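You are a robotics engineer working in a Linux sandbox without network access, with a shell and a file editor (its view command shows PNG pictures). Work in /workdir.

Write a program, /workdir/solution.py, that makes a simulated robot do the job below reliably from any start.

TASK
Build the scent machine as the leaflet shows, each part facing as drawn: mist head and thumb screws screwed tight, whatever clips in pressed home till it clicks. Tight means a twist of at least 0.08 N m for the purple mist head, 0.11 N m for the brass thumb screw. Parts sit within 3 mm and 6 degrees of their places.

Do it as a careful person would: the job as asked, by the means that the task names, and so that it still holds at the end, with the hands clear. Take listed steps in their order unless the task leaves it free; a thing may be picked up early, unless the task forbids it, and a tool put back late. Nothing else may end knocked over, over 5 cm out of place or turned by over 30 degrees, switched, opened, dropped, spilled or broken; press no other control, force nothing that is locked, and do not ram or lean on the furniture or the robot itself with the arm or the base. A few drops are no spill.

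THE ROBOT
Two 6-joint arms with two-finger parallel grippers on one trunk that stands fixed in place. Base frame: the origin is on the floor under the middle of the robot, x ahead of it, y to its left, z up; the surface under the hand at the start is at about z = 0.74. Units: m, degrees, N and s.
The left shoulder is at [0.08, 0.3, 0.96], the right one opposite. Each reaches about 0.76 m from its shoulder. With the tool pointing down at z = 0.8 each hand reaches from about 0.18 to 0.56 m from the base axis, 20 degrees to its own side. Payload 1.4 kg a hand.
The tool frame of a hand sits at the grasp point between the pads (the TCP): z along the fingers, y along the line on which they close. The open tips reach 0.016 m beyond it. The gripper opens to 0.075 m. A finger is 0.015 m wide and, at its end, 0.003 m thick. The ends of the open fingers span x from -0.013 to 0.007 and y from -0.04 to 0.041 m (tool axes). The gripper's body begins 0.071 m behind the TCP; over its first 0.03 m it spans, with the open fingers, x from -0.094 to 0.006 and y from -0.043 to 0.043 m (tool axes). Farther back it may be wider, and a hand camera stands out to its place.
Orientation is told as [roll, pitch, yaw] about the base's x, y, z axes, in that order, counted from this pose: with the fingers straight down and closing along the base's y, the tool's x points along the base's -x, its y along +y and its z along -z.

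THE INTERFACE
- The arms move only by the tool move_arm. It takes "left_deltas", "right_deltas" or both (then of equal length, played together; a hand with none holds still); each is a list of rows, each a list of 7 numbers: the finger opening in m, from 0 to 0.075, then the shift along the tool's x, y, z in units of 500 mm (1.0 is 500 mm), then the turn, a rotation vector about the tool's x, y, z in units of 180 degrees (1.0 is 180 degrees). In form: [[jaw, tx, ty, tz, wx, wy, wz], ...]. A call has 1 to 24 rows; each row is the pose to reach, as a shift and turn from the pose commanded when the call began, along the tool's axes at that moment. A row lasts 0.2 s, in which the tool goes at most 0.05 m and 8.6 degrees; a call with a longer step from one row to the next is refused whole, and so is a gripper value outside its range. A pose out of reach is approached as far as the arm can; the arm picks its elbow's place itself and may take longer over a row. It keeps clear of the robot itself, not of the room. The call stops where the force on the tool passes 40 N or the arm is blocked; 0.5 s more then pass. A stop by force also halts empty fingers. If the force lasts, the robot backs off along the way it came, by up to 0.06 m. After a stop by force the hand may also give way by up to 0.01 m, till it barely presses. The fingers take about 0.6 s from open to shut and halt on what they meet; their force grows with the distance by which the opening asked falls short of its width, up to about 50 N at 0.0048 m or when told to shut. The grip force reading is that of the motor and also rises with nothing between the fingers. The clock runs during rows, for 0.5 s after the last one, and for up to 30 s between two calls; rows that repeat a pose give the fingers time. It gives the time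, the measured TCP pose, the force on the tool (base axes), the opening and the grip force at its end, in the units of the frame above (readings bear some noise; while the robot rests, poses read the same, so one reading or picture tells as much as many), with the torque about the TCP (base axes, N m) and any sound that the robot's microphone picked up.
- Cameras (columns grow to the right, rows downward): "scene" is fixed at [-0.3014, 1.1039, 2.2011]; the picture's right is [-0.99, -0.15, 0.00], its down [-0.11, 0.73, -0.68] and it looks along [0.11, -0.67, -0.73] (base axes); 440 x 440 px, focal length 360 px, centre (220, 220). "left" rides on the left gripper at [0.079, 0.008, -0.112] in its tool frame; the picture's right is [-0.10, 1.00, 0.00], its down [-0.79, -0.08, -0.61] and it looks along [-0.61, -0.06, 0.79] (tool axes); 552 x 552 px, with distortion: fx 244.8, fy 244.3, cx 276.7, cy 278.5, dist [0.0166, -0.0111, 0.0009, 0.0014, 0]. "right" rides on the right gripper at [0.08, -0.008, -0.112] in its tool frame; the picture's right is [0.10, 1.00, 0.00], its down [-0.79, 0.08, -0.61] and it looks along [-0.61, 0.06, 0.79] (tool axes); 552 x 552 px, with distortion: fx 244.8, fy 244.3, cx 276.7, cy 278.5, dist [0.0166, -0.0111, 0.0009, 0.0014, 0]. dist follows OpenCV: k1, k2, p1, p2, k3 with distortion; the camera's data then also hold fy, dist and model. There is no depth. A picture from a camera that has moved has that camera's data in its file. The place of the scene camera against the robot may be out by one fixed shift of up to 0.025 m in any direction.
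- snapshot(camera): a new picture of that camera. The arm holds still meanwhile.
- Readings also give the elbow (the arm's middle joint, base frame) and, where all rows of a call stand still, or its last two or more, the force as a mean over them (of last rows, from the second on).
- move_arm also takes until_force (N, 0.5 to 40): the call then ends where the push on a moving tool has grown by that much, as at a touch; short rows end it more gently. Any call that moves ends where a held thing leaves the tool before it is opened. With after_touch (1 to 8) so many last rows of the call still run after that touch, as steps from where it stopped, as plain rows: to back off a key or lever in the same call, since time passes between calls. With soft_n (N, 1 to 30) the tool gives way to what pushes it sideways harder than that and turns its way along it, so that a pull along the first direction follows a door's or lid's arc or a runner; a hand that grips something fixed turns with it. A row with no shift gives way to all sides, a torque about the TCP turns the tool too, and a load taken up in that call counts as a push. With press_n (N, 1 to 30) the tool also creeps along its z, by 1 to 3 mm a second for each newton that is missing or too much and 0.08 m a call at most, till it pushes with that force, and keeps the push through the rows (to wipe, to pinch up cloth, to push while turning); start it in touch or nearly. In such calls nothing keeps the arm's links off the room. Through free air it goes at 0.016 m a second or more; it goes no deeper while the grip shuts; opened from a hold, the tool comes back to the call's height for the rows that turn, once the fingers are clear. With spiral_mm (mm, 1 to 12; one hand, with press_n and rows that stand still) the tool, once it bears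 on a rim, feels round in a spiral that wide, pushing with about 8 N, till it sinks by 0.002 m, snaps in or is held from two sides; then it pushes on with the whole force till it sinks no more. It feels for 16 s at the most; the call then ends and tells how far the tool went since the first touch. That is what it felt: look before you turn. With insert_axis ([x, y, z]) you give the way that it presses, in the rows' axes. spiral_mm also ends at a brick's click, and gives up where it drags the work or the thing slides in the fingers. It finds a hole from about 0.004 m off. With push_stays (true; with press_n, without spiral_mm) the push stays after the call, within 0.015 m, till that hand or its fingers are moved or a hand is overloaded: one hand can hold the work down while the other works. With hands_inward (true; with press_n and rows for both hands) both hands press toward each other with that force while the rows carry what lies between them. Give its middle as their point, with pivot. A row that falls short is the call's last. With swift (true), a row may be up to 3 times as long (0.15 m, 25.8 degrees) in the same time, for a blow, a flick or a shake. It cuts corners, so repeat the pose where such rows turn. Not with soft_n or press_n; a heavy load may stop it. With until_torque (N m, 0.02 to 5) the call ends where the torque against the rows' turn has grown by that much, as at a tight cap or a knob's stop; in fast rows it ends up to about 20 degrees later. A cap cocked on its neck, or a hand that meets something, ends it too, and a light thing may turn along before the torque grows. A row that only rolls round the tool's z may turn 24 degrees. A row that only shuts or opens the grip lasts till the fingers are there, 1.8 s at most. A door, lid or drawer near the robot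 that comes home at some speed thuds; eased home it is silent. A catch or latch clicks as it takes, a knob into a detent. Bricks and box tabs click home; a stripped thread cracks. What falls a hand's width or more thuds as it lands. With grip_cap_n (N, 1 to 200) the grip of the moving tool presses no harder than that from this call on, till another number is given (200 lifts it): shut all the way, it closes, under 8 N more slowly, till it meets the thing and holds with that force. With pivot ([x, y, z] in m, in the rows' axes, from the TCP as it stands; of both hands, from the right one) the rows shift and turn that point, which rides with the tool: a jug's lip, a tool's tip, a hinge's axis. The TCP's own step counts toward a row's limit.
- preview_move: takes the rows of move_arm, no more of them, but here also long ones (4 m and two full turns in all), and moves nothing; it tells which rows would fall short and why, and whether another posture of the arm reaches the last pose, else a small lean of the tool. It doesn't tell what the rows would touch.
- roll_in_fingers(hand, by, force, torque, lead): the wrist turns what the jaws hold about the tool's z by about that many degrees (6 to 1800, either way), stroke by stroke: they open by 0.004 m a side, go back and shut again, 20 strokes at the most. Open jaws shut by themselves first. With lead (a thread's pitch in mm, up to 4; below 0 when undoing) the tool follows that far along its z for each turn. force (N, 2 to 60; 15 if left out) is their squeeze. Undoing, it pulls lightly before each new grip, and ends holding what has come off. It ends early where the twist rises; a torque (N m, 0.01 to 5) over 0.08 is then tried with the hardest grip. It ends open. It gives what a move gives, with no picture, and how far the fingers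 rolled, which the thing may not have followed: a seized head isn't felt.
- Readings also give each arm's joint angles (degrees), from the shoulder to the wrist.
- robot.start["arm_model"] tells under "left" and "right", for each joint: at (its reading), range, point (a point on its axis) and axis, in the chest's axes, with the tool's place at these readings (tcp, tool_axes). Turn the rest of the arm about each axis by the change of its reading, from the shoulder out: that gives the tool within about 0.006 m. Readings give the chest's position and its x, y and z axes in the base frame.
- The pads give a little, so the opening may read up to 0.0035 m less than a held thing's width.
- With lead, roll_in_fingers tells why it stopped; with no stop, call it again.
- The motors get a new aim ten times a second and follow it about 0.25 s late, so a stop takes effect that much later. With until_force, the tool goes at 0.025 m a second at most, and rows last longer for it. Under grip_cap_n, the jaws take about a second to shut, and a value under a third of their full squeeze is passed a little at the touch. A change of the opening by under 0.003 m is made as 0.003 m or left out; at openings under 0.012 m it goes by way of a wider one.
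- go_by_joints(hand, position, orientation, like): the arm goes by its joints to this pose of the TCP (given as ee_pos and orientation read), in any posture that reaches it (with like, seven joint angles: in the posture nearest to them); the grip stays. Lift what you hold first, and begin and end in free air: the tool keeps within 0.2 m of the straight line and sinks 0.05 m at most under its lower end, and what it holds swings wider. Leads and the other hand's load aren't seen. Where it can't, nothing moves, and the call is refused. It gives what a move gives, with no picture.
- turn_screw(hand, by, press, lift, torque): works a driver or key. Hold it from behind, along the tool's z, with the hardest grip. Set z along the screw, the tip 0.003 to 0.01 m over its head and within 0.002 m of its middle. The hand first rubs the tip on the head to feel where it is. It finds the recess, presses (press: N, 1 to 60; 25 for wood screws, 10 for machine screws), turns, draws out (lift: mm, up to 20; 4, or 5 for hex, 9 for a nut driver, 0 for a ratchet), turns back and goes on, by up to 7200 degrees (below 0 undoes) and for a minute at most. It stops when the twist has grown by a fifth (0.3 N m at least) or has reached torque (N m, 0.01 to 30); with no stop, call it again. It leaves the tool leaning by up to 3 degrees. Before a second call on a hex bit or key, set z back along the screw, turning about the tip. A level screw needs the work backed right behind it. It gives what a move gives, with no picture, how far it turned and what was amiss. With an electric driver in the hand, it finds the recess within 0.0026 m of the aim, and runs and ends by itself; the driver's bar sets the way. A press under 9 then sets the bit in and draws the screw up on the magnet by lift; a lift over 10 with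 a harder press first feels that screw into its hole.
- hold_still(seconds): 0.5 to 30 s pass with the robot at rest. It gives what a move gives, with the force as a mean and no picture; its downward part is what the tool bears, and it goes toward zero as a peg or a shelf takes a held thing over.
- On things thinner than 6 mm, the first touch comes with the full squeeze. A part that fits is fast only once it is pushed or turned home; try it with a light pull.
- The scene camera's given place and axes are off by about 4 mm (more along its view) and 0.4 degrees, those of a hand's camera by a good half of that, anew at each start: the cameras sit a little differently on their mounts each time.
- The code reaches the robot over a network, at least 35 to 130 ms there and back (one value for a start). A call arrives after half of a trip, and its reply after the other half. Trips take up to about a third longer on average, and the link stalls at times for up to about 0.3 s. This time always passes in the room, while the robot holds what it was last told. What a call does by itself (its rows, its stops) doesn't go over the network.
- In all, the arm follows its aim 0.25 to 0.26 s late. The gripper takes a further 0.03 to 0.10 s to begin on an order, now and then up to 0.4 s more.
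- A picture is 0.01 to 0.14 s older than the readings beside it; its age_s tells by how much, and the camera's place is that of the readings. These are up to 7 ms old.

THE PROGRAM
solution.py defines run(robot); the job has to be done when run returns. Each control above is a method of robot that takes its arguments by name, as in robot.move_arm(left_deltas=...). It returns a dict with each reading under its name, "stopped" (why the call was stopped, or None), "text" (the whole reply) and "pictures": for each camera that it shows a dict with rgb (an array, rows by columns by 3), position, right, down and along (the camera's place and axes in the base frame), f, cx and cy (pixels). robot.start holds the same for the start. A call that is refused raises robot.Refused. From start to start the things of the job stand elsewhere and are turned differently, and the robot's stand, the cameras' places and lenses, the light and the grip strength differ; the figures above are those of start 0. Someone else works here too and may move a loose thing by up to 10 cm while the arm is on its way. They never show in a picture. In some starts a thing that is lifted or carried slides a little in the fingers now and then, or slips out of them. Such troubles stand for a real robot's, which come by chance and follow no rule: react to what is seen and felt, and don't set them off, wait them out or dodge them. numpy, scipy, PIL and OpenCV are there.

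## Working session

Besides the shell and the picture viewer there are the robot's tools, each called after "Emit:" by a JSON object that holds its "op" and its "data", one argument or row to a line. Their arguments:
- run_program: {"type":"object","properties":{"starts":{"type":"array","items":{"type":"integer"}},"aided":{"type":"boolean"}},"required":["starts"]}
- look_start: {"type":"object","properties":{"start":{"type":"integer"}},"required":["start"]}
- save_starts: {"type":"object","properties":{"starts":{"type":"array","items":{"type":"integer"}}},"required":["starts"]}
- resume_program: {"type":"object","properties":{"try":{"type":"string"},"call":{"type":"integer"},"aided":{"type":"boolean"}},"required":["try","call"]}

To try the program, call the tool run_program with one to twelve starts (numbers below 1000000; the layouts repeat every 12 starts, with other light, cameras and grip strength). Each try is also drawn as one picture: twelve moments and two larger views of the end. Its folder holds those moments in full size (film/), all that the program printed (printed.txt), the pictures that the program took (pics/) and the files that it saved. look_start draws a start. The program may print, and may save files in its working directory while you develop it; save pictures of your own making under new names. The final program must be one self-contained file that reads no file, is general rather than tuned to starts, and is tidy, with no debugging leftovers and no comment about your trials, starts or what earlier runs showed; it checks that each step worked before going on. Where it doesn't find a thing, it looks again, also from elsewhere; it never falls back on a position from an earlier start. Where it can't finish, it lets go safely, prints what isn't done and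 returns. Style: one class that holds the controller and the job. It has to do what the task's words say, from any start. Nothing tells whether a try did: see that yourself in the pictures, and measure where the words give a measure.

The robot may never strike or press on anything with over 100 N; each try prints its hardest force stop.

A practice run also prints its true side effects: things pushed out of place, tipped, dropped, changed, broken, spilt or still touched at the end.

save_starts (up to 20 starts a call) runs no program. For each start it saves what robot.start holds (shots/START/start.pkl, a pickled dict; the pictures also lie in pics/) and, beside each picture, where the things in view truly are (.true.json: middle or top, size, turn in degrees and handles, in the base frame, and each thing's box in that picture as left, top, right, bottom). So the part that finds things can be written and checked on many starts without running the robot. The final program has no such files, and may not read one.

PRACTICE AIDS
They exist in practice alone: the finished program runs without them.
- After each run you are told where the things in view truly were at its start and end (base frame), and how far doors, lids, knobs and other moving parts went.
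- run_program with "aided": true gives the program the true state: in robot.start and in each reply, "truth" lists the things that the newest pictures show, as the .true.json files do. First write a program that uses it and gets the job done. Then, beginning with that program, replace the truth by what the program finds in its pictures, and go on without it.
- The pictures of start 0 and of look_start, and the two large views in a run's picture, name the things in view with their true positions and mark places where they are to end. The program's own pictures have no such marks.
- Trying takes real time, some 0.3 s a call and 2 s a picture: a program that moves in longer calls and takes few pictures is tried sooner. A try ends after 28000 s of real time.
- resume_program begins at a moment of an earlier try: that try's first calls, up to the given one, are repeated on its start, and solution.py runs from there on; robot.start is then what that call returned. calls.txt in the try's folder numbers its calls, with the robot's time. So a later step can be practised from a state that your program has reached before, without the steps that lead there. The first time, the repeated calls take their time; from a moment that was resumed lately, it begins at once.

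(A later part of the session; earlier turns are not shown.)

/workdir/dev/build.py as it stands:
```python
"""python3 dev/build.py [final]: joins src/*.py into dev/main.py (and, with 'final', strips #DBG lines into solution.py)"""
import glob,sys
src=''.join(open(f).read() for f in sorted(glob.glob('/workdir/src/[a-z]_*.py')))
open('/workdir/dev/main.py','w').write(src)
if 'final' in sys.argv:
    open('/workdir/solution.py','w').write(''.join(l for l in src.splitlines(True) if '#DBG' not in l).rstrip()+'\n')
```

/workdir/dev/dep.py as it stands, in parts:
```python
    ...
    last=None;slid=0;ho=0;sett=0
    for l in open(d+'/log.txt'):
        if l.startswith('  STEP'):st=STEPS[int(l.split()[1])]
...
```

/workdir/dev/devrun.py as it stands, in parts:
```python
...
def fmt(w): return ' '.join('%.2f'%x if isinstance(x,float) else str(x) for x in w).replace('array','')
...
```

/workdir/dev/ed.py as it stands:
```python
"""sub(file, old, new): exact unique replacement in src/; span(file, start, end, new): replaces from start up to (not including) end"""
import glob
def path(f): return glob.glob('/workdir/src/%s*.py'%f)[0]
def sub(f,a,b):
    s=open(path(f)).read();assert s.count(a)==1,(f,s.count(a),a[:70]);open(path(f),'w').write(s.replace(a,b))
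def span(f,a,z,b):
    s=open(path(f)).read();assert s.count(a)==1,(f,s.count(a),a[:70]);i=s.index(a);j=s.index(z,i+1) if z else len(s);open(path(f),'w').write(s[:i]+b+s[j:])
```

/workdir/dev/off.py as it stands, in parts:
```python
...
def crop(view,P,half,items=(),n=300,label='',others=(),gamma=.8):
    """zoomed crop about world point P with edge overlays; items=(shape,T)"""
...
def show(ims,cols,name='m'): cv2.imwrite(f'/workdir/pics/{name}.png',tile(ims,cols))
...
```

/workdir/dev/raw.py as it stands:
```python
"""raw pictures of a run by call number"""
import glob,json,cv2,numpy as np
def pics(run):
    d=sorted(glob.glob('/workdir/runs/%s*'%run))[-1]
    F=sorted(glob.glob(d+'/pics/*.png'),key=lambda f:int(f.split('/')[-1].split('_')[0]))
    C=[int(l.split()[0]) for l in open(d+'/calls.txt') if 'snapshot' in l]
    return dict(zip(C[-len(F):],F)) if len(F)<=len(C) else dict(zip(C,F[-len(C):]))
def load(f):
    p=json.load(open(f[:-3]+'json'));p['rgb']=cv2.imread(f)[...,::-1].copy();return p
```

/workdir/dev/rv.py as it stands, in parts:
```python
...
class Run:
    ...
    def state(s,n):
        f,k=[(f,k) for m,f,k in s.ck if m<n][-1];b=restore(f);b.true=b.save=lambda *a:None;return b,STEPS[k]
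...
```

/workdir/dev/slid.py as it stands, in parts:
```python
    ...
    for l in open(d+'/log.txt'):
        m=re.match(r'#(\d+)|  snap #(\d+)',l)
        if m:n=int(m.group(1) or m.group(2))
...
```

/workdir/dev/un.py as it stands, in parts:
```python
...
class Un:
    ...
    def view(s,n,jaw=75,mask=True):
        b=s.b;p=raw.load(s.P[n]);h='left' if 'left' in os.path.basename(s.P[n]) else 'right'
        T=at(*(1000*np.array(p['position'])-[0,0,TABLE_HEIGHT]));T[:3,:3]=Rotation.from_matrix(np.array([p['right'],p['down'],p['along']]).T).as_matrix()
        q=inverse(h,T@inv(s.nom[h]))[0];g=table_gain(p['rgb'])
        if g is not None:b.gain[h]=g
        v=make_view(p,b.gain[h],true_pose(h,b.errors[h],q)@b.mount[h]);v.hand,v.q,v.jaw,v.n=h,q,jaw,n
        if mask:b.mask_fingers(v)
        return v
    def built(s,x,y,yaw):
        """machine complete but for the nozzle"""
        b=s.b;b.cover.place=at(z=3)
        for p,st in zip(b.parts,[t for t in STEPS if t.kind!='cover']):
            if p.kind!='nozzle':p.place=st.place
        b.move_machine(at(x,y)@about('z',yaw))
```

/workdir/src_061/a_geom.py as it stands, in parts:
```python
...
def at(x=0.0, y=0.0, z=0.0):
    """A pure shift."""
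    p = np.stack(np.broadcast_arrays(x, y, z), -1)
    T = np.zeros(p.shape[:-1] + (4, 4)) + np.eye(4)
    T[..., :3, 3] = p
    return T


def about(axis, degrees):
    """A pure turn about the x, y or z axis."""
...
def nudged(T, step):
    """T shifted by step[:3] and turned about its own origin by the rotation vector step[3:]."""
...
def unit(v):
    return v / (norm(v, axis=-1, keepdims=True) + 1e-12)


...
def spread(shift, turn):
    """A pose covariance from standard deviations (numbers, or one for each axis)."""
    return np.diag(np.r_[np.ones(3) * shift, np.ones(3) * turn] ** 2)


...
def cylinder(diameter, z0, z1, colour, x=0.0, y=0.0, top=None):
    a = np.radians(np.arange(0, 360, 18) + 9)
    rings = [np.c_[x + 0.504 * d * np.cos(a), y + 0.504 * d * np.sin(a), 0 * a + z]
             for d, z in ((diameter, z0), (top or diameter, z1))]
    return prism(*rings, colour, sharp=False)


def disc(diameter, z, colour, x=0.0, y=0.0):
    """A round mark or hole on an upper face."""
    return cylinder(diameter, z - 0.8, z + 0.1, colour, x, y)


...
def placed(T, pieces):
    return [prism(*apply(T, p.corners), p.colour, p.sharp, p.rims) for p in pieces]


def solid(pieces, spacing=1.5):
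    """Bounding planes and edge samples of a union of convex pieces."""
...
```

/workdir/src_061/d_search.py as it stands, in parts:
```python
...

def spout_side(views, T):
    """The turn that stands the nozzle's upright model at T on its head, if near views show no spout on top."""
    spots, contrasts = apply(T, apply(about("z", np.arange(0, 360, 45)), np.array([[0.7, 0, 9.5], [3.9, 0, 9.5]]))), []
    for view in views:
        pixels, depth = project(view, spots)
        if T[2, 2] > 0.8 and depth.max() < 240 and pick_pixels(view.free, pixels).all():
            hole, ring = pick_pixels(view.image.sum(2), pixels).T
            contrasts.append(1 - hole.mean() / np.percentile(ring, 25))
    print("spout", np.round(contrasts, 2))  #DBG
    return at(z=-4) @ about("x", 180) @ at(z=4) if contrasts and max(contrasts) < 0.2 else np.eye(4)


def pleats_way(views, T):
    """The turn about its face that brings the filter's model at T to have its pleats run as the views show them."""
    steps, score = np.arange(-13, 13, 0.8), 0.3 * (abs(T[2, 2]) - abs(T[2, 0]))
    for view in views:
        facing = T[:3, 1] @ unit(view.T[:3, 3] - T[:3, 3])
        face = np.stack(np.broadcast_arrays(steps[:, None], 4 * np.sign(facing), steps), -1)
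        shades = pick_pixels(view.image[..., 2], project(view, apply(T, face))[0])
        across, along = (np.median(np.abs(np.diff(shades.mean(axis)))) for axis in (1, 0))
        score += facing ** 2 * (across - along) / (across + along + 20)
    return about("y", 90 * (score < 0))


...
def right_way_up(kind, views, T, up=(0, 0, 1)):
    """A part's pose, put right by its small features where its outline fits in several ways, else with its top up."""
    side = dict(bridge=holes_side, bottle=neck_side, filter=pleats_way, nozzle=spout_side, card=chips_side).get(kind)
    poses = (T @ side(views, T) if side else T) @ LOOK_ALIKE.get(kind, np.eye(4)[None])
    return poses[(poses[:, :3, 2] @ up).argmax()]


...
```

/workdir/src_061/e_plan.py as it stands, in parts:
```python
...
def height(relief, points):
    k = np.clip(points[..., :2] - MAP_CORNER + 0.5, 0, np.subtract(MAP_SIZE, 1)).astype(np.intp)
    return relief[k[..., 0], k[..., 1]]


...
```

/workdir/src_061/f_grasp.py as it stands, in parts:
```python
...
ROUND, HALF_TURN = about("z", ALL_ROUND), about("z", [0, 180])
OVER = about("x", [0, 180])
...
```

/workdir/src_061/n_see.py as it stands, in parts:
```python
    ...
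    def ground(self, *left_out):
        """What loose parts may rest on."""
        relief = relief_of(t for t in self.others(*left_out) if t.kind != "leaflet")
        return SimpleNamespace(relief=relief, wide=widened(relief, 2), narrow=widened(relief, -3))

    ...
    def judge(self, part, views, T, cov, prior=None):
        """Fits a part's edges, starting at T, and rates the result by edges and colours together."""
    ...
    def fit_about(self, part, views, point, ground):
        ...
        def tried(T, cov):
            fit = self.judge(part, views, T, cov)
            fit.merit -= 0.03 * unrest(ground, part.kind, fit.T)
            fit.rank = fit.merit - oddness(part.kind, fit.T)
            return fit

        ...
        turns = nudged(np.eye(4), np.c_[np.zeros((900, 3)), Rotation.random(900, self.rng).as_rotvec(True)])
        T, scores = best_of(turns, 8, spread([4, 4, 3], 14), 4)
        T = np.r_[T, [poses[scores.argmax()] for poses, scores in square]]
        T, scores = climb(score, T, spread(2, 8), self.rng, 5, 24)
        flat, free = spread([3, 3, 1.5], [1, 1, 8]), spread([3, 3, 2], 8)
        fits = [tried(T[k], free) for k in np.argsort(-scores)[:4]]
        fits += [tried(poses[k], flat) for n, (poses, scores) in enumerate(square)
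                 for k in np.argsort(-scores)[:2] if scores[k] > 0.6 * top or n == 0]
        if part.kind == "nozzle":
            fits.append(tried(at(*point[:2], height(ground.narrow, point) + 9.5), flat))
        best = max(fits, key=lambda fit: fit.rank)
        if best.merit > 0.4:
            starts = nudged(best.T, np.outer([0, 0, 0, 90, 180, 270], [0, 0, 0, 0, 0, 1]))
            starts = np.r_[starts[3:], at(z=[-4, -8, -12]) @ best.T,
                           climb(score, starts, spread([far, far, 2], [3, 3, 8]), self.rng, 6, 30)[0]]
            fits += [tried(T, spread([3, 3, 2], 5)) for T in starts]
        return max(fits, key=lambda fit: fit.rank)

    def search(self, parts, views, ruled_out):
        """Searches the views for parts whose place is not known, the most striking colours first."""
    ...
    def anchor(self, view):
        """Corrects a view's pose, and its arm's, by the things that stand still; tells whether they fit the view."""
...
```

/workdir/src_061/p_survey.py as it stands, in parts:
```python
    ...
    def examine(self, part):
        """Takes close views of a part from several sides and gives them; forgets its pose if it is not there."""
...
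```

```bash
cd /workdir; sed -n 1,200p src/d_search.py | cut -c1-160; sed -n 62,74p src/b_shapes.py
```

```text
TABLE_COLOUR = np.array([112.0, 138.0, 117.0])
# Each colour after white balance on the table: hue (None: neutral), its tolerance, ranges of saturation and value.
COLOURS = {
    None: (0, 0, 2, 2, 9, 9),
    "table": (131, 40, 0.11, 0.34, 0.2, 0.9),
    "grey": (None, 0, -1, 0.27, 0.15, 0.8),
    "white": (None, 0, -1, 0.2, 0.52, 9),
    "pale": (None, 0, -1, 0.27, 0.28, 9),
    "black": (None, 0, -1, 0.4, 0.001, 0.27),
    "blue": (222, 18, 0.5, 2, 0.15, 9),
    "red": (356, 11, 0.5, 2, 0.2, 9),
    "green": (138, 22, 0.42, 2, 0.12, 9),
    "gold": (70, 35, 0.4, 2, 0.2, 9),
    "yellow": (53, 6, 0.55, 2, 0.35, 9),
    "brass": (43, 9, 0.55, 2, 0.2, 9),
    "orange": (21, 9, 0.72, 2, 0.42, 9),
    "brown": (20, 12, 0.35, 2, 0.2, 0.55),
    "wood": (30, 14, 0.3, 9, 0.2, 9),
    "purple": (275, 20, 0.4, 2, 0.15, 9),
}
COLOUR_INDEX = {name: k for k, name in enumerate(COLOURS)}
CONFUSED = {"brass": ["brass", "yellow", "gold"], "brown": ["brown", "orange", "wood"]}
SURE, LIKELY, POSSIBLE = 1.0, 0.6, 0.45  # merits of a fit
INNER, OUTER = 64, 48  # template points within and just around an outline


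@lru_cache
def colour_table():
    """How well each RGB value, cut to 6 bits a channel, fits each colour."""
    rgb = (np.indices((64, 64, 64)).reshape(3, -1, 1).transpose(1, 2, 0) + 0.5) / 64
    h, s, v = cv2.cvtColor(rgb.astype("f4"), cv2.COLOR_RGB2HSV)[:, 0].T

    def ramp(x):
        return np.clip(x + 0.5, 0, 1)

    red, green, blue = rgb[:, 0].T
    neutral = ramp((0.1 - (green - (red + blue) / 2) / np.maximum(v, 0.3)) / 0.06)
    fits = []
    for name, (hue, wide, s0, s1, v0, v1) in COLOURS.items():
        soft = 0.9 if name in ("white", "black") else 0.35
        fits.append((neutral if hue is None else ramp((wide - np.abs((h - hue + 180) % 360 - 180)) / (wide / 2 + 1)))
                    * ramp((s - s0) / (0.04 + 0.2 * abs(s0))) * ramp((s1 - s) / (0.04 + 0.2 * s1))
                    * ramp(np.log(v / v0) / soft) * ramp(np.log(v1 / v) / soft))
    return np.stack(fits, 1).astype("f4")


def table_gain(rgb):
    """The channel gains that give the table its usual colour, or None where too little of it shows."""
    pixels = cv2.blur(rgb[:330], (5, 5))[::4, ::4].reshape(-1, 3) + 1.0
    tint = np.log(pixels[:, ::2] / pixels[:, 1:2]) - np.log(TABLE_COLOUR[::2] / TABLE_COLOUR[1])
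    fits = (np.abs(tint.mean(1)) < 0.1) & (np.abs(tint).max(1) < 0.22) & (pixels[:, 1] > 70)
    if fits.sum() < 1200:
        return None
    fits &= norm(tint - np.median(tint[fits], 0), axis=1) < 0.07
    return TABLE_COLOUR / np.median(pixels[fits], 0) if fits.sum() > 600 else None


def make_view(picture, gain, T):
    """An undistorted, white-balanced picture with the pose of its camera."""
    K = np.array([[picture["f"], 0, picture["cx"]], [0, picture["fy"], picture["cy"]], [0, 0, 1]])
    size = picture["rgb"].shape[1], int(0.635 * len(picture["rgb"]))  # the gripper's body fills the rest
    lens = cv2.initUndistortRectifyMap(K, np.array(picture["dist"]), None, K, size, cv2.CV_32FC2)[0]
    image = cv2.remap((picture["rgb"] * gain).astype("f4"), lens, None, cv2.INTER_CUBIC)
    image = cv2.GaussianBlur(image, (0, 0), 0.5)
    bits = np.clip(cv2.GaussianBlur(image, (0, 0), 0.5) / 4, 0, 63).astype("i4")
    free = np.zeros(size[::-1], "u1")
    free[6:-6, 6:-6] = 1
    return SimpleNamespace(image=(64 * image).astype("i2"), codes=bits[..., 0] << 12 | bits[..., 1] << 6 | bits[..., 2],
                           free=free, T=T, focal=K[[0, 1], [0, 1]], centre=K[:2, 2], screens=())


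def outline_mask(view, pieces, T, margin):
    """The pixels that some pieces cover, widened by a margin."""
    mask = np.zeros_like(view.free)
    for piece in pieces:
        corners = piece.corners.reshape(-1, 3)
        pixels, depth = project(view, apply(T, corners))
        if depth.min() < 15 < depth.max():
            pixels, depth = project(view, apply(T, np.linspace(corners[:, None], corners, 20).reshape(-1, 3)))
        if depth.max() > 15:
            cv2.fillConvexPoly(mask, cv2.convexHull(np.round(pixels[depth > 15]).astype("i4")), 1)
    return cv2.dilate(mask, np.ones((2 * margin + 1,) * 2))


def without(view, things, colours=COLOURS):
    """A copy of a view in which the pieces of these things that have these colours are blotted out."""
    free = view.free.copy()
    for thing in things:
        free[outline_mask(view, [p for p in thing.shape.pieces if p.colour in colours], thing.T, 2) > 0] = 0
    return SimpleNamespace(**dict(vars(view), free=free))


@lru_cache
def directions(count=160):
    """Unit vectors spread evenly over the sphere."""
    z, a = 1 - (2 * np.arange(count) + 1) / count, np.arange(count) * np.pi * (3 - 5 ** 0.5)
    return np.c_[np.sqrt(1 - z * z) * np.cos(a), np.sqrt(1 - z * z) * np.sin(a), z]


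def templates(shape):
    """For each viewing direction: points within the solid's outline and just around it, with their colours."""
    if shape.templates is None:
        colours = np.array([COLOUR_INDEX[p.colour] for p in shape.pieces])
        pitch, points, labels = 0.7 + shape.radius / 45, [], []
        for d in directions():
            axes = np.linalg.svd(d[None])[2][1:]
            flat = shape.corners @ axes.T
            a, b = np.meshgrid(*(np.arange(lo - 3 * pitch, hi + 3 * pitch, pitch)
                                 for lo, hi in zip(flat.min(0), flat.max(0))))
            origins = np.c_[a.ravel(), b.ravel()] @ axes + d * shape.radius
            run, piece = cast(shape, origins, -d + 0 * origins)
            hit = np.isfinite(run)
            gap, (row, column) = distance_transform_edt(~hit.reshape(a.shape), return_indices=True)
            nearest = (row * a.shape[1] + column).ravel()
            usable = colours[piece[nearest]] > 0
            usable |= ~usable.any()
            weights = (hit & usable) * np.where(colours[piece] == COLOUR_INDEX["pale"], 4, 1)
            sets = np.repeat(np.arange(len(hit)), weights), np.flatnonzero(~hit & (gap.ravel() < 2.9))
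            k = np.concatenate([s[np.linspace(0, len(s) - 1, n).astype(int)] for s, n in zip(sets, (INNER, OUTER))])
            points.append(origins[k] - d * run[nearest[k], None])
            labels.append(colours[piece[nearest[k]]])
        shape.templates = np.array(points), np.array(labels)
    return shape.templates


def main_colour(shape):
    return next(piece.colour for piece in shape.pieces if piece.colour not in (None, "grey"))


def colour_middle(shape):
    points, labels = templates(shape)
    return points[:, :INNER][labels[:, :INNER] == COLOUR_INDEX[main_colour(shape)]].mean(0)


def likeness(views, shape, T, others=None):
    """How well a solid at each pose explains the colours: 1 if they fill its outline and end there."""
    points, labels = templates(shape)
    total, weights = 0.0, 0.05
    for view in views:
        toward = np.einsum("nij,ni->nj", T[:, :3, :3], view.T[:3, 3] - T[:, :3, 3])
        k = (toward @ directions().T).argmax(1)
        world = apply(T, points[k])
        flat = pixel_index(view.free, project(view, world)[0])
        clear = view.free.take(flat)
        if others is not None:
            clear = in_sight(view, world.reshape(-1, 3), others).reshape(flat.shape)
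        fits = colour_table().take(view.codes.take(flat) * len(COLOURS) + labels[k]) * clear
        inner, outer = clear[:, :INNER].sum(1), clear[:, INNER:].sum(1)
        weight = inner / INNER * 200 / np.maximum(norm(toward, axis=1), 150)
        total += weight * (fits[:, :INNER].sum(1) / (inner + 2) - fits[:, INNER:].sum(1) / (outer + 2))
        weights += weight
    return total / weights


def climb(score, T, cov, rng, rounds=8, tries=40):
    """Improves each pose by random trials that narrow from round to round; gives poses and scores."""
    for scale in np.geomspace(1, 0.2, rounds):
        steps = rng.multivariate_normal(np.zeros(6), cov * scale ** 2, (len(T), tries))
        steps[:, 0] = 0
        scores = score(nudged(T[:, None], steps).reshape(-1, 4, 4)).reshape(len(T), tries)
        best = np.take_along_axis(steps, np.argsort(-scores)[:, :4, None], 1)
        T = nudged(T, np.average(best, 1, [4, 2, 1, 1]))
    return T, score(T)


def lined_up(view, shape, T, cov, others, rng):
    """Some poses, drawn about T with this covariance, at which a solid's edges run along edges in the picture."""
    def score(poses):
        return maps.take(ways * view.free.size + pixel_index(view.free, project(view, apply(poses, points))[0])).mean(1)

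    i = visible_edges(view, shape, T, others)[0]
    if len(i) < 20:
        return T[None]
    i = rng.choice(i, 300)
    points = shape.points[i]
    along = np.subtract(*(project(view, apply(T, ends))[0] for ends in (points, points + shape.tangents[i])))
    ways = np.round(np.arctan2(along[:, 1], along[:, 0]) / (np.pi / 8)).astype(int) % 8
    dy, dx = np.gradient(view.image.astype("f4") / 64, axis=(0, 1))
    maps = []
    for angle in np.arange(8) * np.pi / 8:
        across, along = (norm(dy * np.cos(a) - dx * np.sin(a), axis=2) for a in (angle, angle + np.pi / 2))
        edges = cv2.dilate(np.clip((across - 2 * along - 1) / 5, 0, 1) * view.free, np.ones((3, 3)))
        maps.append(cv2.GaussianBlur(edges, (0, 0), 1.5))
    maps = np.array(maps)
    poses = nudged(T, rng.multivariate_normal(np.zeros(6), cov, 3000))
    poses, scores = climb(score, poses[np.argsort(-score(poses))[:12]], cov / 12, rng, 5)
    return poses[np.argsort(-scores)[:2]]


def holes_side(views, T):
    """The turn about its length that brings the bridge's model at T to have its holes where the views show them."""
    turns, scores = about("x", [0, 90, 180, 270]), []
    spots = np.array([(x + dx, dy, -7) for x in (-17, 17, -7, 7) for dx in (-1.5, 1.5) for dy in (-1.5, 1.5)])
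    for face in T @ turns:
        dark, weights = 0.2 + 0.05 * face[2, 2], 1.0
        for view in views:
            pixels = project(view, apply(face, spots))[0]
            facing = -face[:3, 2] @ unit(view.T[:3, 3] - face[:3, 3])
            if facing > 0.25 and pick_pixels(view.free, pixels).all():
                ends, middle = pick_pixels(view.image[..., 0], pixels).reshape(2, -1).mean(1)
    "wheel": solid([cylinder(22, -7, 7, "black")]),
    "pump": solid([cylinder(27, -25, 0, None), cylinder(27, 0, 17, "white"), cylinder(6, 17, 25, "white")]),
    "tube": solid([cylinder(5.6, -23.5, 15, "white"), cylinder(14, 15, 23.5, "white")]),
    "fan": solid(placed(UPRIGHT, [box(40, 40, -6, 6, "black"), cylinder(13.6, -6.1, 6.1, "pale")])),
    "nozzle": solid([cylinder(22, -9.5, 1.5, None), cylinder(22, 1.5, 9.5, "white", top=10), disc(5, 9.5, "black")]),
}
# The ways in which each part can rest square on a flat top, the usual one first.
RESTING = {kind: about("x", [0, 90]) for kind in ("bottle", "pump", "nozzle", "filter", "fan", "wheel")} | {
    "strap": about("y", [0, 90]), "cell": about("y", [0, 90, 270]), "card": about("x", [90, 270, 0]),
    "bridge": about("x", [0]), "mist head": about("x", [90, 0, 180]), "screw": about("x", [0, 90, 180]),
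    "tube": about("x", [0, 90, 180])}
COVER_TO_TRAY = at(y=-69)  # the kit comes with the cover on the back half of the parts tray
LANDMARKS = ("chassis", "parts tray", "fittings tray")
```

```bash
cd /workdir; grep -n -A12 "^def oddness\|^def unrest" src/*.py | cut -c1-170; cd dev; cat > /tmp/e62.py <<'E'
from ed import *
sub('b','''    "nozzle": solid([cylinder(22, -9.5, 1.5, None), cylinder(22, 1.5, 9.5, "white", top=10), disc(5, 9.5, "black")]),
''','''    "nozzle": solid([cylinder(22, -9.5, 1.5, None), cylinder(22, 1.5, 9.5, "white", top=10), disc(5, 9.5, "black"),
                     *placed(about("x", 180), [disc(11.5, 9.5, None)])]),
''')
sub('b','''RESTING = {kind: about("x", [0, 90]) for kind in ("bottle", "pump", "nozzle", "filter", "fan", "wheel")} | {
''','''RESTING = {kind: about("x", [0, 90]) for kind in ("bottle", "pump", "filter", "fan", "wheel")} | {
''')
sub('b','''    "tube": about("x", [0, 90, 180])}''','''    "tube": about("x", [0, 90, 180]), "nozzle": about("x", [0, 90, 180])}''')
span('d','def spout_side(views, T):','def pleats_way','')
sub('d',' nozzle=spout_side,','')
sub('n','''        if part.kind == "nozzle":
            fits.append(tried(at(*point[:2], height(ground.narrow, point) + 9.5), flat))
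''','''        if part.kind == "nozzle":  # it mirrors what is around it, so its colour tells little
            spot = at(*point[:2], height(ground.narrow, point) + 10)
            fits += [tried(spot @ turn, flat) for turn in (*OVER, *yaws[::3] @ about("x", 90))]
''')
E
PYTHONPATH=. python3 /tmp/e62.py; cd ..; python3 dev/build.py; cat > /tmp/t1.py <<'E'
import sys;sys.path.insert(0,'/workdir/dev')
from un import *
import off
u=Un('061_start112');b=u.b;u.built(421.5,-91,-90);main.print=print
part=b.parts[-1];tiles=[]
b.note=lambda *w:print('   ',fmt(w))
for ns in ((1571,1573),(1596,1598),(1769,1771),(1796,1798),(1897,1899),(1901,1903),(1969,1971),(2039,2041),(2391,2393),(3017,3019)):
    V=[u.view(n) for n in ns]
    for v in V:b.anchor(v)
    A=[];B=[]
    for v in V:
        d=v.T[:3,:3]@unit(np.array([0,-.42,1]));M=np.eye(3)-np.outer(d,d);A.append(M);B.append(M@v.T[:3,3])
    pt=np.linalg.lstsq(np.vstack(A),np.hstack(B),rcond=None)[0]
    part.T=None;g=b.ground(part);pt[2]=height(g.narrow,pt)+10
    part.T=at(*pt);Q=list(V);b.look_at=lambda *a:[Q.pop(0)]
    t=time.time();b.examine(part)
    print(ns,pt,None if part.T is None else (round(part.merit,2),part.T[:3,3],part.T[:3,2]),'%.1f s'%(time.time()-t))
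    T=part.T if part.T is not None else at(*pt)
    tiles+=[off.crop(v,T[:3,3],25,[(part.shape,T)],220,str(v.n),[]) for v in V]
off.show(tiles,6)
E
time python3 /tmp/t1.py
```

```text
src/e_plan.py:49:def unrest(ground, kind, T):
src/e_plan.py-50-    """By how much a part at each pose would hover over the ground or stick in it."""
src/e_plan.py-51-    points = apply(T, hull_points(kind))
src/e_plan.py-52-    return np.maximum(gap_over(ground.wide, points) - 1.5, 0) + np.maximum(-gap_over(ground.narrow, points) - 1.5, 0)
src/e_plan.py-53-
src/e_plan.py-54-
src/e_plan.py:55:def oddness(kind, T):
src/e_plan.py-56-    """How unusual it is for a part to lie at T."""
src/e_plan.py-57-    up = T[2, :3]
src/e_plan.py-58-    square = [np.abs(SYMMETRY[kind][:, :3, :3] @ turn[2, :3] - up).max(1).min() < 0.1 for turn in RESTING[kind]]
src/e_plan.py-59-    tumbled = 0.1 - 0.07 * any(square) + (kind in ("bottle", "pump", "nozzle")) * (0.1 + 0.3 * (up[2] < -0.5))
src/e_plan.py-60-    return tumbled * (not square[0]) + 0.25 * (T[2, 3] > 70)
src/e_plan.py-61-
src/e_plan.py-62-
src/e_plan.py-63-@lru_cache
src/e_plan.py-64-def hand_skin():
src/e_plan.py-65-    """Points on the shut gripper, near its tips and farther back; a fourth number tells which finger each is on."""
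src/e_plan.py-66-    tips, shanks = finger_pieces(0, 3), finger_pieces(0)
src/e_plan.py-67-    near = skin(tips, 3.5)
    anchor left 0.80 1256.55 [-1.07  2.83 -0.78 -0.31 -0.18  0.  ]
    anchor left 0.81 667.44 [-0.94 -1.38 -0.75  0.18 -0.17  0.05]
    examine nozzle 0.99 0.80 [ 3.71 -1.35  1.94 -0.22  0.26 -0.54]
      anew (0.98, 0.8, ([ 3.75, -1.4 ,  2.16, -0.27,  0.31, 21.86]))
      anew (0.98, 0.79, ([  3.66,  -1.36,   2.22,  -0.41,   0.48, -28.08]))
(1571, 1573) [528.69  83.15  10.  ] (0.98, array([532.35,  81.78,  12.22]), array([0.01, 0.  , 1.  ])) 1.6 s
    anchor left 0.66 1121.10 [ 4.83  2.   -0.01 -0.25  0.41  0.68]
    anchor left 0.77 672.13 [-1.04 -2.17 -0.09  0.37  0.04  0.07]
    examine nozzle 0.84 0.65 [ 3.48  1.43  1.23  1.25  0.58 -2.1 ]
      anew (0.94, 0.77, ([ 3.76,  2.61,  3.17,  1.42,  2.6 , 85.17]))
      anew (0.84, 0.65, ([   3.77,    1.43,    1.16,   -0.04,    0.84, -137.04]))
(1596, 1598) [387.8   67.31  10.  ] (0.94, array([391.56,  69.93,  13.17]), array([0.05, 0.01, 1.  ])) 1.5 s
    anchor right 0.79 1426.77 [ 0.62  0.22 -1.04  0.03  0.16  0.07]
    anchor right 0.85 964.39 [ 0.99  1.5  -0.61  0.07  0.    0.17]
    examine nozzle 0.70 0.55 [3.96 1.33 4.61 0.27 1.02 0.39]
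      anew (0.6, 0.49, ([ 6.7 ,  3.14,  1.88,  0.72,  0.37, 69.76]))
      anew (0.6, 0.47, ([ 6.67,  3.15,  1.83,  0.23,  0.54, 31.3 ]))
(1769, 1771) [ 497.6  -296.95   16.  ] (0.7, array([ 501.56, -295.61,   20.61]), array([ 0.02, -0.  ,  1.  ])) 1.5 s
    anchor right 0.78 1206.41 [ 1.    1.36 -0.45  0.12 -0.01  0.14]
    anchor right 0.70 1517.15 [ 0.21 -1.18 -0.28  0.24  0.06  0.25]
    examine nozzle 0.57 0.49 [ 4.98 -5.27  1.87  0.94  0.92  0.23]
      anew (0.56, 0.48, ([   7.71,    4.24,    1.84,   -0.01,    1.01, -117.56]))
      anew (0.55, 0.48, ([7.77, 4.12, 1.56, 0.15, 0.29, 2.31]))
(1796, 1798) [ 496.73 -309.86   16.  ] None 1.4 s
    anchor right 0.75 1711.09 [ 0.9   0.24 -0.56  0.01  0.13  0.04]
    anchor right 0.76 1070.20 [ 0.72  1.55 -0.41  0.23 -0.03  0.14]
    examine nozzle 0.57 0.51 [-3.81  1.26  3.15  0.19  0.64  0.05]
      anew (0.56, 0.47, ([ -1.24,  -5.58,   1.61,  -1.07,  -0.59, 152.7 ]))
      anew (0.56, 0.47, ([-0.91, -5.65,  1.52,  0.53, -0.82, -0.63]))
(1897, 1899) [ 506.05 -306.34   16.  ] None 1.5 s
    anchor right 0.80 1247.68 [ 0.54  1.48 -0.28  0.26  0.1   0.2 ]
    anchor right 0.84 1228.55 [ 0.96 -0.16 -0.22  0.12 -0.01  0.01]
    examine nozzle 0.58 0.47 [-3.34 -1.17  0.82  3.37  2.65  0.02]
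      anew (0.55, 0.47, ([-3.11, -1.18,  2.19,  0.81,  0.12, -5.51]))
      anew (0.62, 0.52, ([-3.77, -1.79,  1.54,  0.55,  0.35,  0.54]))
(1901, 1903) [ 508.5  -306.84   16.  ] (0.62, array([ 504.73, -308.63,   17.54]), array([ 0.01, -0.01,  1.  ])) 1.5 s
    anchor right 0.78 1703.67 [ 0.66  0.55 -0.27  0.08  0.23  0.12]
    anchor right 0.77 1078.32 [0.88 1.47 0.08 0.13 0.   0.09]
    examine nozzle 0.61 0.52 [-0.79  1.2   2.15  1.65  1.35  0.21]
      anew (0.6, 0.52, ([ -0.72,   1.13,   2.37,   0.47,   0.38, -40.66]))
      anew (0.6, 0.53, ([ -0.89,   1.21,   2.58,   1.37,   1.1 , -43.32]))
(1969, 1971) [ 503.9  -313.11   16.  ] (0.6, array([ 503.01, -311.9 ,   18.58]), array([ 0.01, -0.03,  1.  ])) 1.5 s
    anchor right 0.84 1094.54 [ 0.1  -0.16 -0.29  0.21  0.12  0.08]
    anchor right 0.83 1169.03 [ 1.   -0.34 -0.69  0.07 -0.1  -0.01]
    examine nozzle 0.59 0.49 [-0.81 -0.21  1.    0.47 -0.05 -0.09]
      anew (0.61, 0.49, ([-0.67, -0.21,  1.02,  0.52, -0.27,  8.33]))
      anew (0.61, 0.51, ([-0.99, -0.31,  1.17,  0.37,  0.46,  3.58]))
(2039, 2041) [ 508.75 -293.4    16.  ] (0.61, array([ 507.77, -293.71,   17.17]), array([ 0.01, -0.01,  1.  ])) 1.5 s
    anchor right 0.80 1266.65 [ 1.3  -0.54 -0.16  0.09 -0.11 -0.1 ]
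    anchor right 0.79 1718.74 [ 0.45  0.27 -0.06  0.05  0.15  0.13]
    examine nozzle 0.34 0.29 [-3.42  0.19 -0.24 -0.63 -2.4   0.26]
      anew (0.62, 0.53, ([  -9.03,    1.56,    2.37,   -0.35,   -0.47, -116.9 ]))
      anew (0.62, 0.52, ([ -8.78,   1.71,   1.79,  -0.33,   0.61, 146.94]))
(2391, 2393) [ 506.93 -297.82   16.  ] (0.62, array([ 498.16, -296.11,   17.79]), array([-0.  ,  0.01,  1.  ])) 1.4 s
    anchor right 0.67 1409.88 [ 0.24 -1.46 -1.65  0.12  0.04  0.21]
    anchor right 0.84 1038.13 [ 0.93  1.64 -0.55  0.02 -0.02  0.17]
    examine nozzle 0.51 0.40 [ 2.41 -0.16  2.54  0.   -2.19  1.21]
      anew (0.56, 0.45, ([ 1.76,  0.39,  2.64, -5.84, -3.9 , -5.59]))
      anew (0.54, 0.42, ([ 2.23,  0.35,  2.58, -8.6 ,  0.52, 82.96]))
(3017, 3019) [ 508.12 -296.58   16.  ] None 1.5 s
real	0m16.820s
user	0m16.665s
sys	0m0.136s
```

View /workdir/pics/m.png

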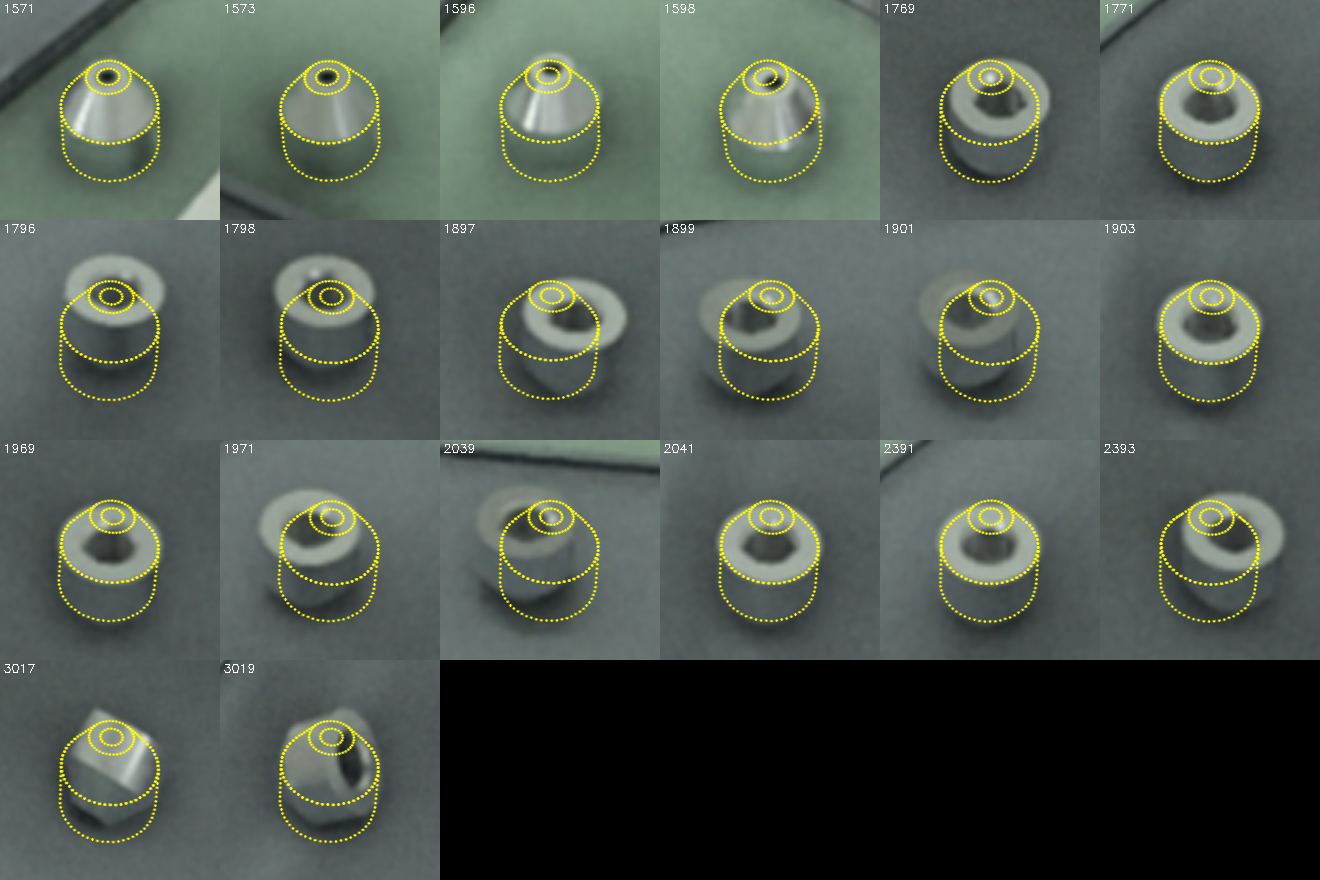

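```bash
cd /workdir; cat > /tmp/t3.py <<'E'
import sys;sys.path.insert(0,'/workdir/dev')
from un import *
import off,rv,re
def aim(b,V,part):
    A=[];B=[]
    for v in V:
        d=v.T[:3,:3]@unit(np.array([0,-.42,1]));M=np.eye(3)-np.outer(d,d);A.append(M);B.append(M@v.T[:3,3])
    pt=np.linalg.lstsq(np.vstack(A),np.hstack(B),rcond=None)[0]
    part.T=None;g=b.ground(part);pt[2]=height(g.narrow,pt)+10;return pt,g
def classes(b,V,part,name):
    pt,g=aim(b,V,part);out=[];flat=spread([3,3,1.5],[1,1,8])
    for turns in (OVER[:1],OVER[1:],ROUND[::3]@about('x',90)):
        F=[b.judge(part,V,at(*pt+np.r_[d,0])@t,flat) for t in turns for d in ([(0,0),(4,0),(-4,0),(0,4),(0,-4)] if len(turns)==1 else [(0,0)])]
        f=max(F,key=lambda f:f.merit);f=max([f]+[b.judge(part,V,nudged(f.T,b.rng.normal(size=6)*[2,2,1,3,3,10]),spread([3,3,2],5)) for _ in range(5)],key=lambda f:f.merit);out.append(f)
    print(name,' | '.join('m %.2f s %.2f l %.2f z%.0f'%(f.merit,f.support,f.likeness,f.T[2,3]) for f in out),flush=True)
    f=max(out,key=lambda f:f.merit)
    return [off.crop(v,f.T[:3,3],25,[(part.shape,f.T)],180,str(v.n),[]) for v in V]
tiles=[]
u=Un('061_start112');b=u.b;u.built(421.5,-91,-90);part=b.parts[-1]
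for ns in ((1571,1573),(1596,1598),(1769,1771),(1796,1798),(1897,1899),(1901,1903),(1969,1971),(2039,2041),(2391,2393),(3017,3019)):
    V=[u.view(n) for n in ns]
    for v in V:b.anchor(v)
    tiles+=classes(b,V,part,str(ns))
for run in sorted(glob.glob('/workdir/runs/060_*'))+sorted(glob.glob('/workdir/runs/057_*')):
    log=open(run+'/log.txt').read()
    if 'STEP 17' not in log:continue
    L=log[log.index('STEP 17'):].split('\n');R=rv.Run(run.split('/')[-1]);sn=[]
    for l in L:
        m=re.search(r'snap #(\d+)',l)
        if m:sn.append(int(m[1]))
        if 'examine nozzle' in l and len(sn)>1:
            b,_=R.state(sn[-1]);V=[R.view(b,n) for n in sn[-2:]]
            for v in V:b.anchor(v)
            t=classes(b,V,b.parts[-1],run[-12:]+' %d %s'%(sn[-1],l.split()[2]));tiles+=t[:1]
off.show(tiles[:56],8)
E
time python3 /tmp/t3.py
```

```text
(1571, 1573) m 0.99 s 0.79 l 0.32 z12 | m 0.41 s 0.41 l 0.00 z9 | m 0.55 s 0.36 l 0.31 z11
(1596, 1598) m 0.83 s 0.65 l 0.31 z11 | m 0.47 s 0.47 l 0.00 z8 | m 0.62 s 0.40 l 0.37 z10
(1769, 1771) m 0.55 s 0.53 l 0.04 z13 | m 0.84 s 0.84 l 0.00 z16 | m 0.54 s 0.44 l 0.17 z19
(1796, 1798) m 0.49 s 0.44 l 0.08 z14 | m 0.79 s 0.79 l 0.00 z17 | m 0.54 s 0.49 l 0.08 z16
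(1897, 1899) m 0.60 s 0.52 l 0.14 z20 | m 0.74 s 0.74 l 0.00 z15 | m 0.63 s 0.41 l 0.36 z16
(1901, 1903) m 0.88 s 0.76 l 0.21 z23 | m 0.45 s 0.33 l 0.21 z19 | m 0.56 s 0.48 l 0.14 z20
(1969, 1971) m 0.62 s 0.53 l 0.16 z19 | m 0.34 s 0.34 l 0.00 z16 | m 0.61 s 0.47 l 0.23 z14
(2039, 2041) m 0.63 s 0.51 l 0.20 z19 | m 0.83 s 0.83 l 0.00 z15 | m 0.62 s 0.53 l 0.14 z19
(2391, 2393) m 0.62 s 0.51 l 0.18 z19 | m 0.39 s 0.25 l 0.24 z17 | m 0.54 s 0.40 l 0.23 z19
(3017, 3019) m 0.55 s 0.42 l 0.21 z18 | m 0.52 s 0.52 l 0.00 z14 | m 0.61 s 0.50 l 0.17 z15
060_start104 1458 0.94 m 0.95 s 0.78 l 0.28 z17 | m 0.54 s 0.47 l 0.12 z20 | m 0.54 s 0.38 l 0.27 z18
060_start106 1529 0.82 m 0.85 s 0.67 l 0.29 z12 | m 0.47 s 0.43 l 0.08 z15 | m 0.54 s 0.42 l 0.21 z9
060_start107 1482 0.81 m 0.81 s 0.66 l 0.25 z17 | m 0.51 s 0.42 l 0.15 z20 | m 0.54 s 0.40 l 0.24 z16
060_start108 1497 0.99 m 1.00 s 0.80 l 0.34 z10 | m 0.56 s 0.49 l 0.12 z13 | m 0.68 s 0.50 l 0.30 z8
060_start108 1525 1.00 m 1.00 s 0.79 l 0.34 z16 | m 0.55 s 0.50 l 0.09 z19 | m 0.62 s 0.44 l 0.30 z15
060_start109 1539 0.93 m 0.92 s 0.75 l 0.30 z10 | m 0.51 s 0.43 l 0.14 z13 | m 0.59 s 0.40 l 0.31 z10
060_start109 1565 0.88 m 0.91 s 0.72 l 0.32 z10 | m 0.54 s 0.44 l 0.16 z13 | m 0.63 s 0.50 l 0.22 z9
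060_start110 1604 0.86 m 0.88 s 0.68 l 0.33 z15 | m 0.55 s 0.42 l 0.22 z18 | m 0.54 s 0.34 l 0.33 z14
060_start115 1638 0.99 m 1.00 s 0.83 l 0.28 z10 | m 0.58 s 0.50 l 0.14 z12 | m 0.67 s 0.51 l 0.27 z11
060_start117 1641 0.85 m 0.85 s 0.69 l 0.27 z15 | m 0.52 s 0.43 l 0.15 z19 | m 0.60 s 0.43 l 0.28 z16
060_start117 1667 0.89 m 0.79 s 0.65 l 0.24 z12 | m 0.45 s 0.41 l 0.06 z10 | m 0.61 s 0.48 l 0.23 z11
060_start123 1524 0.97 m 0.99 s 0.84 l 0.25 z11 | m 0.61 s 0.61 l 0.00 z4 | m 0.67 s 0.50 l 0.29 z11
057_start100 1641 0.95 m 0.95 s 0.76 l 0.31 z11 | m 0.48 s 0.46 l 0.03 z14 | m 0.65 s 0.46 l 0.31 z11
057_start100 1669 1.03 m 1.04 s 0.84 l 0.34 z10 | m 0.58 s 0.58 l 0.00 z4 | m 0.54 s 0.41 l 0.21 z8
057_start101 1483 0.85 m 0.83 s 0.61 l 0.35 z9 | m 0.64 s 0.44 l 0.34 z11 | m 0.64 s 0.46 l 0.30 z9
057_start102 1673 0.98 m 0.98 s 0.84 l 0.24 z9 | m 0.57 s 0.47 l 0.16 z12 | m 0.63 s 0.50 l 0.21 z13
/057_start97 1402 0.92 m 0.92 s 0.77 l 0.26 z9 | m 0.45 s 0.42 l 0.04 z13 | m 0.56 s 0.46 l 0.16 z8
/057_start97 1430 0.98 m 0.95 s 0.75 l 0.34 z13 | m 0.50 s 0.50 l 0.00 z6 | m 0.62 s 0.37 l 0.42 z9
/057_start98 1527 0.86 m 0.86 s 0.74 l 0.20 z17 | m 0.43 s 0.43 l 0.00 z15 | m 0.61 s 0.45 l 0.25 z15
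/057_start99 1468 0.91 m 0.71 s 0.60 l 0.18 z11 | m 0.48 s 0.48 l 0.00 z11 | m 0.54 s 0.50 l 0.07 z10
real	0m27.902s
user	0m25.959s
sys	0m1.606s
```

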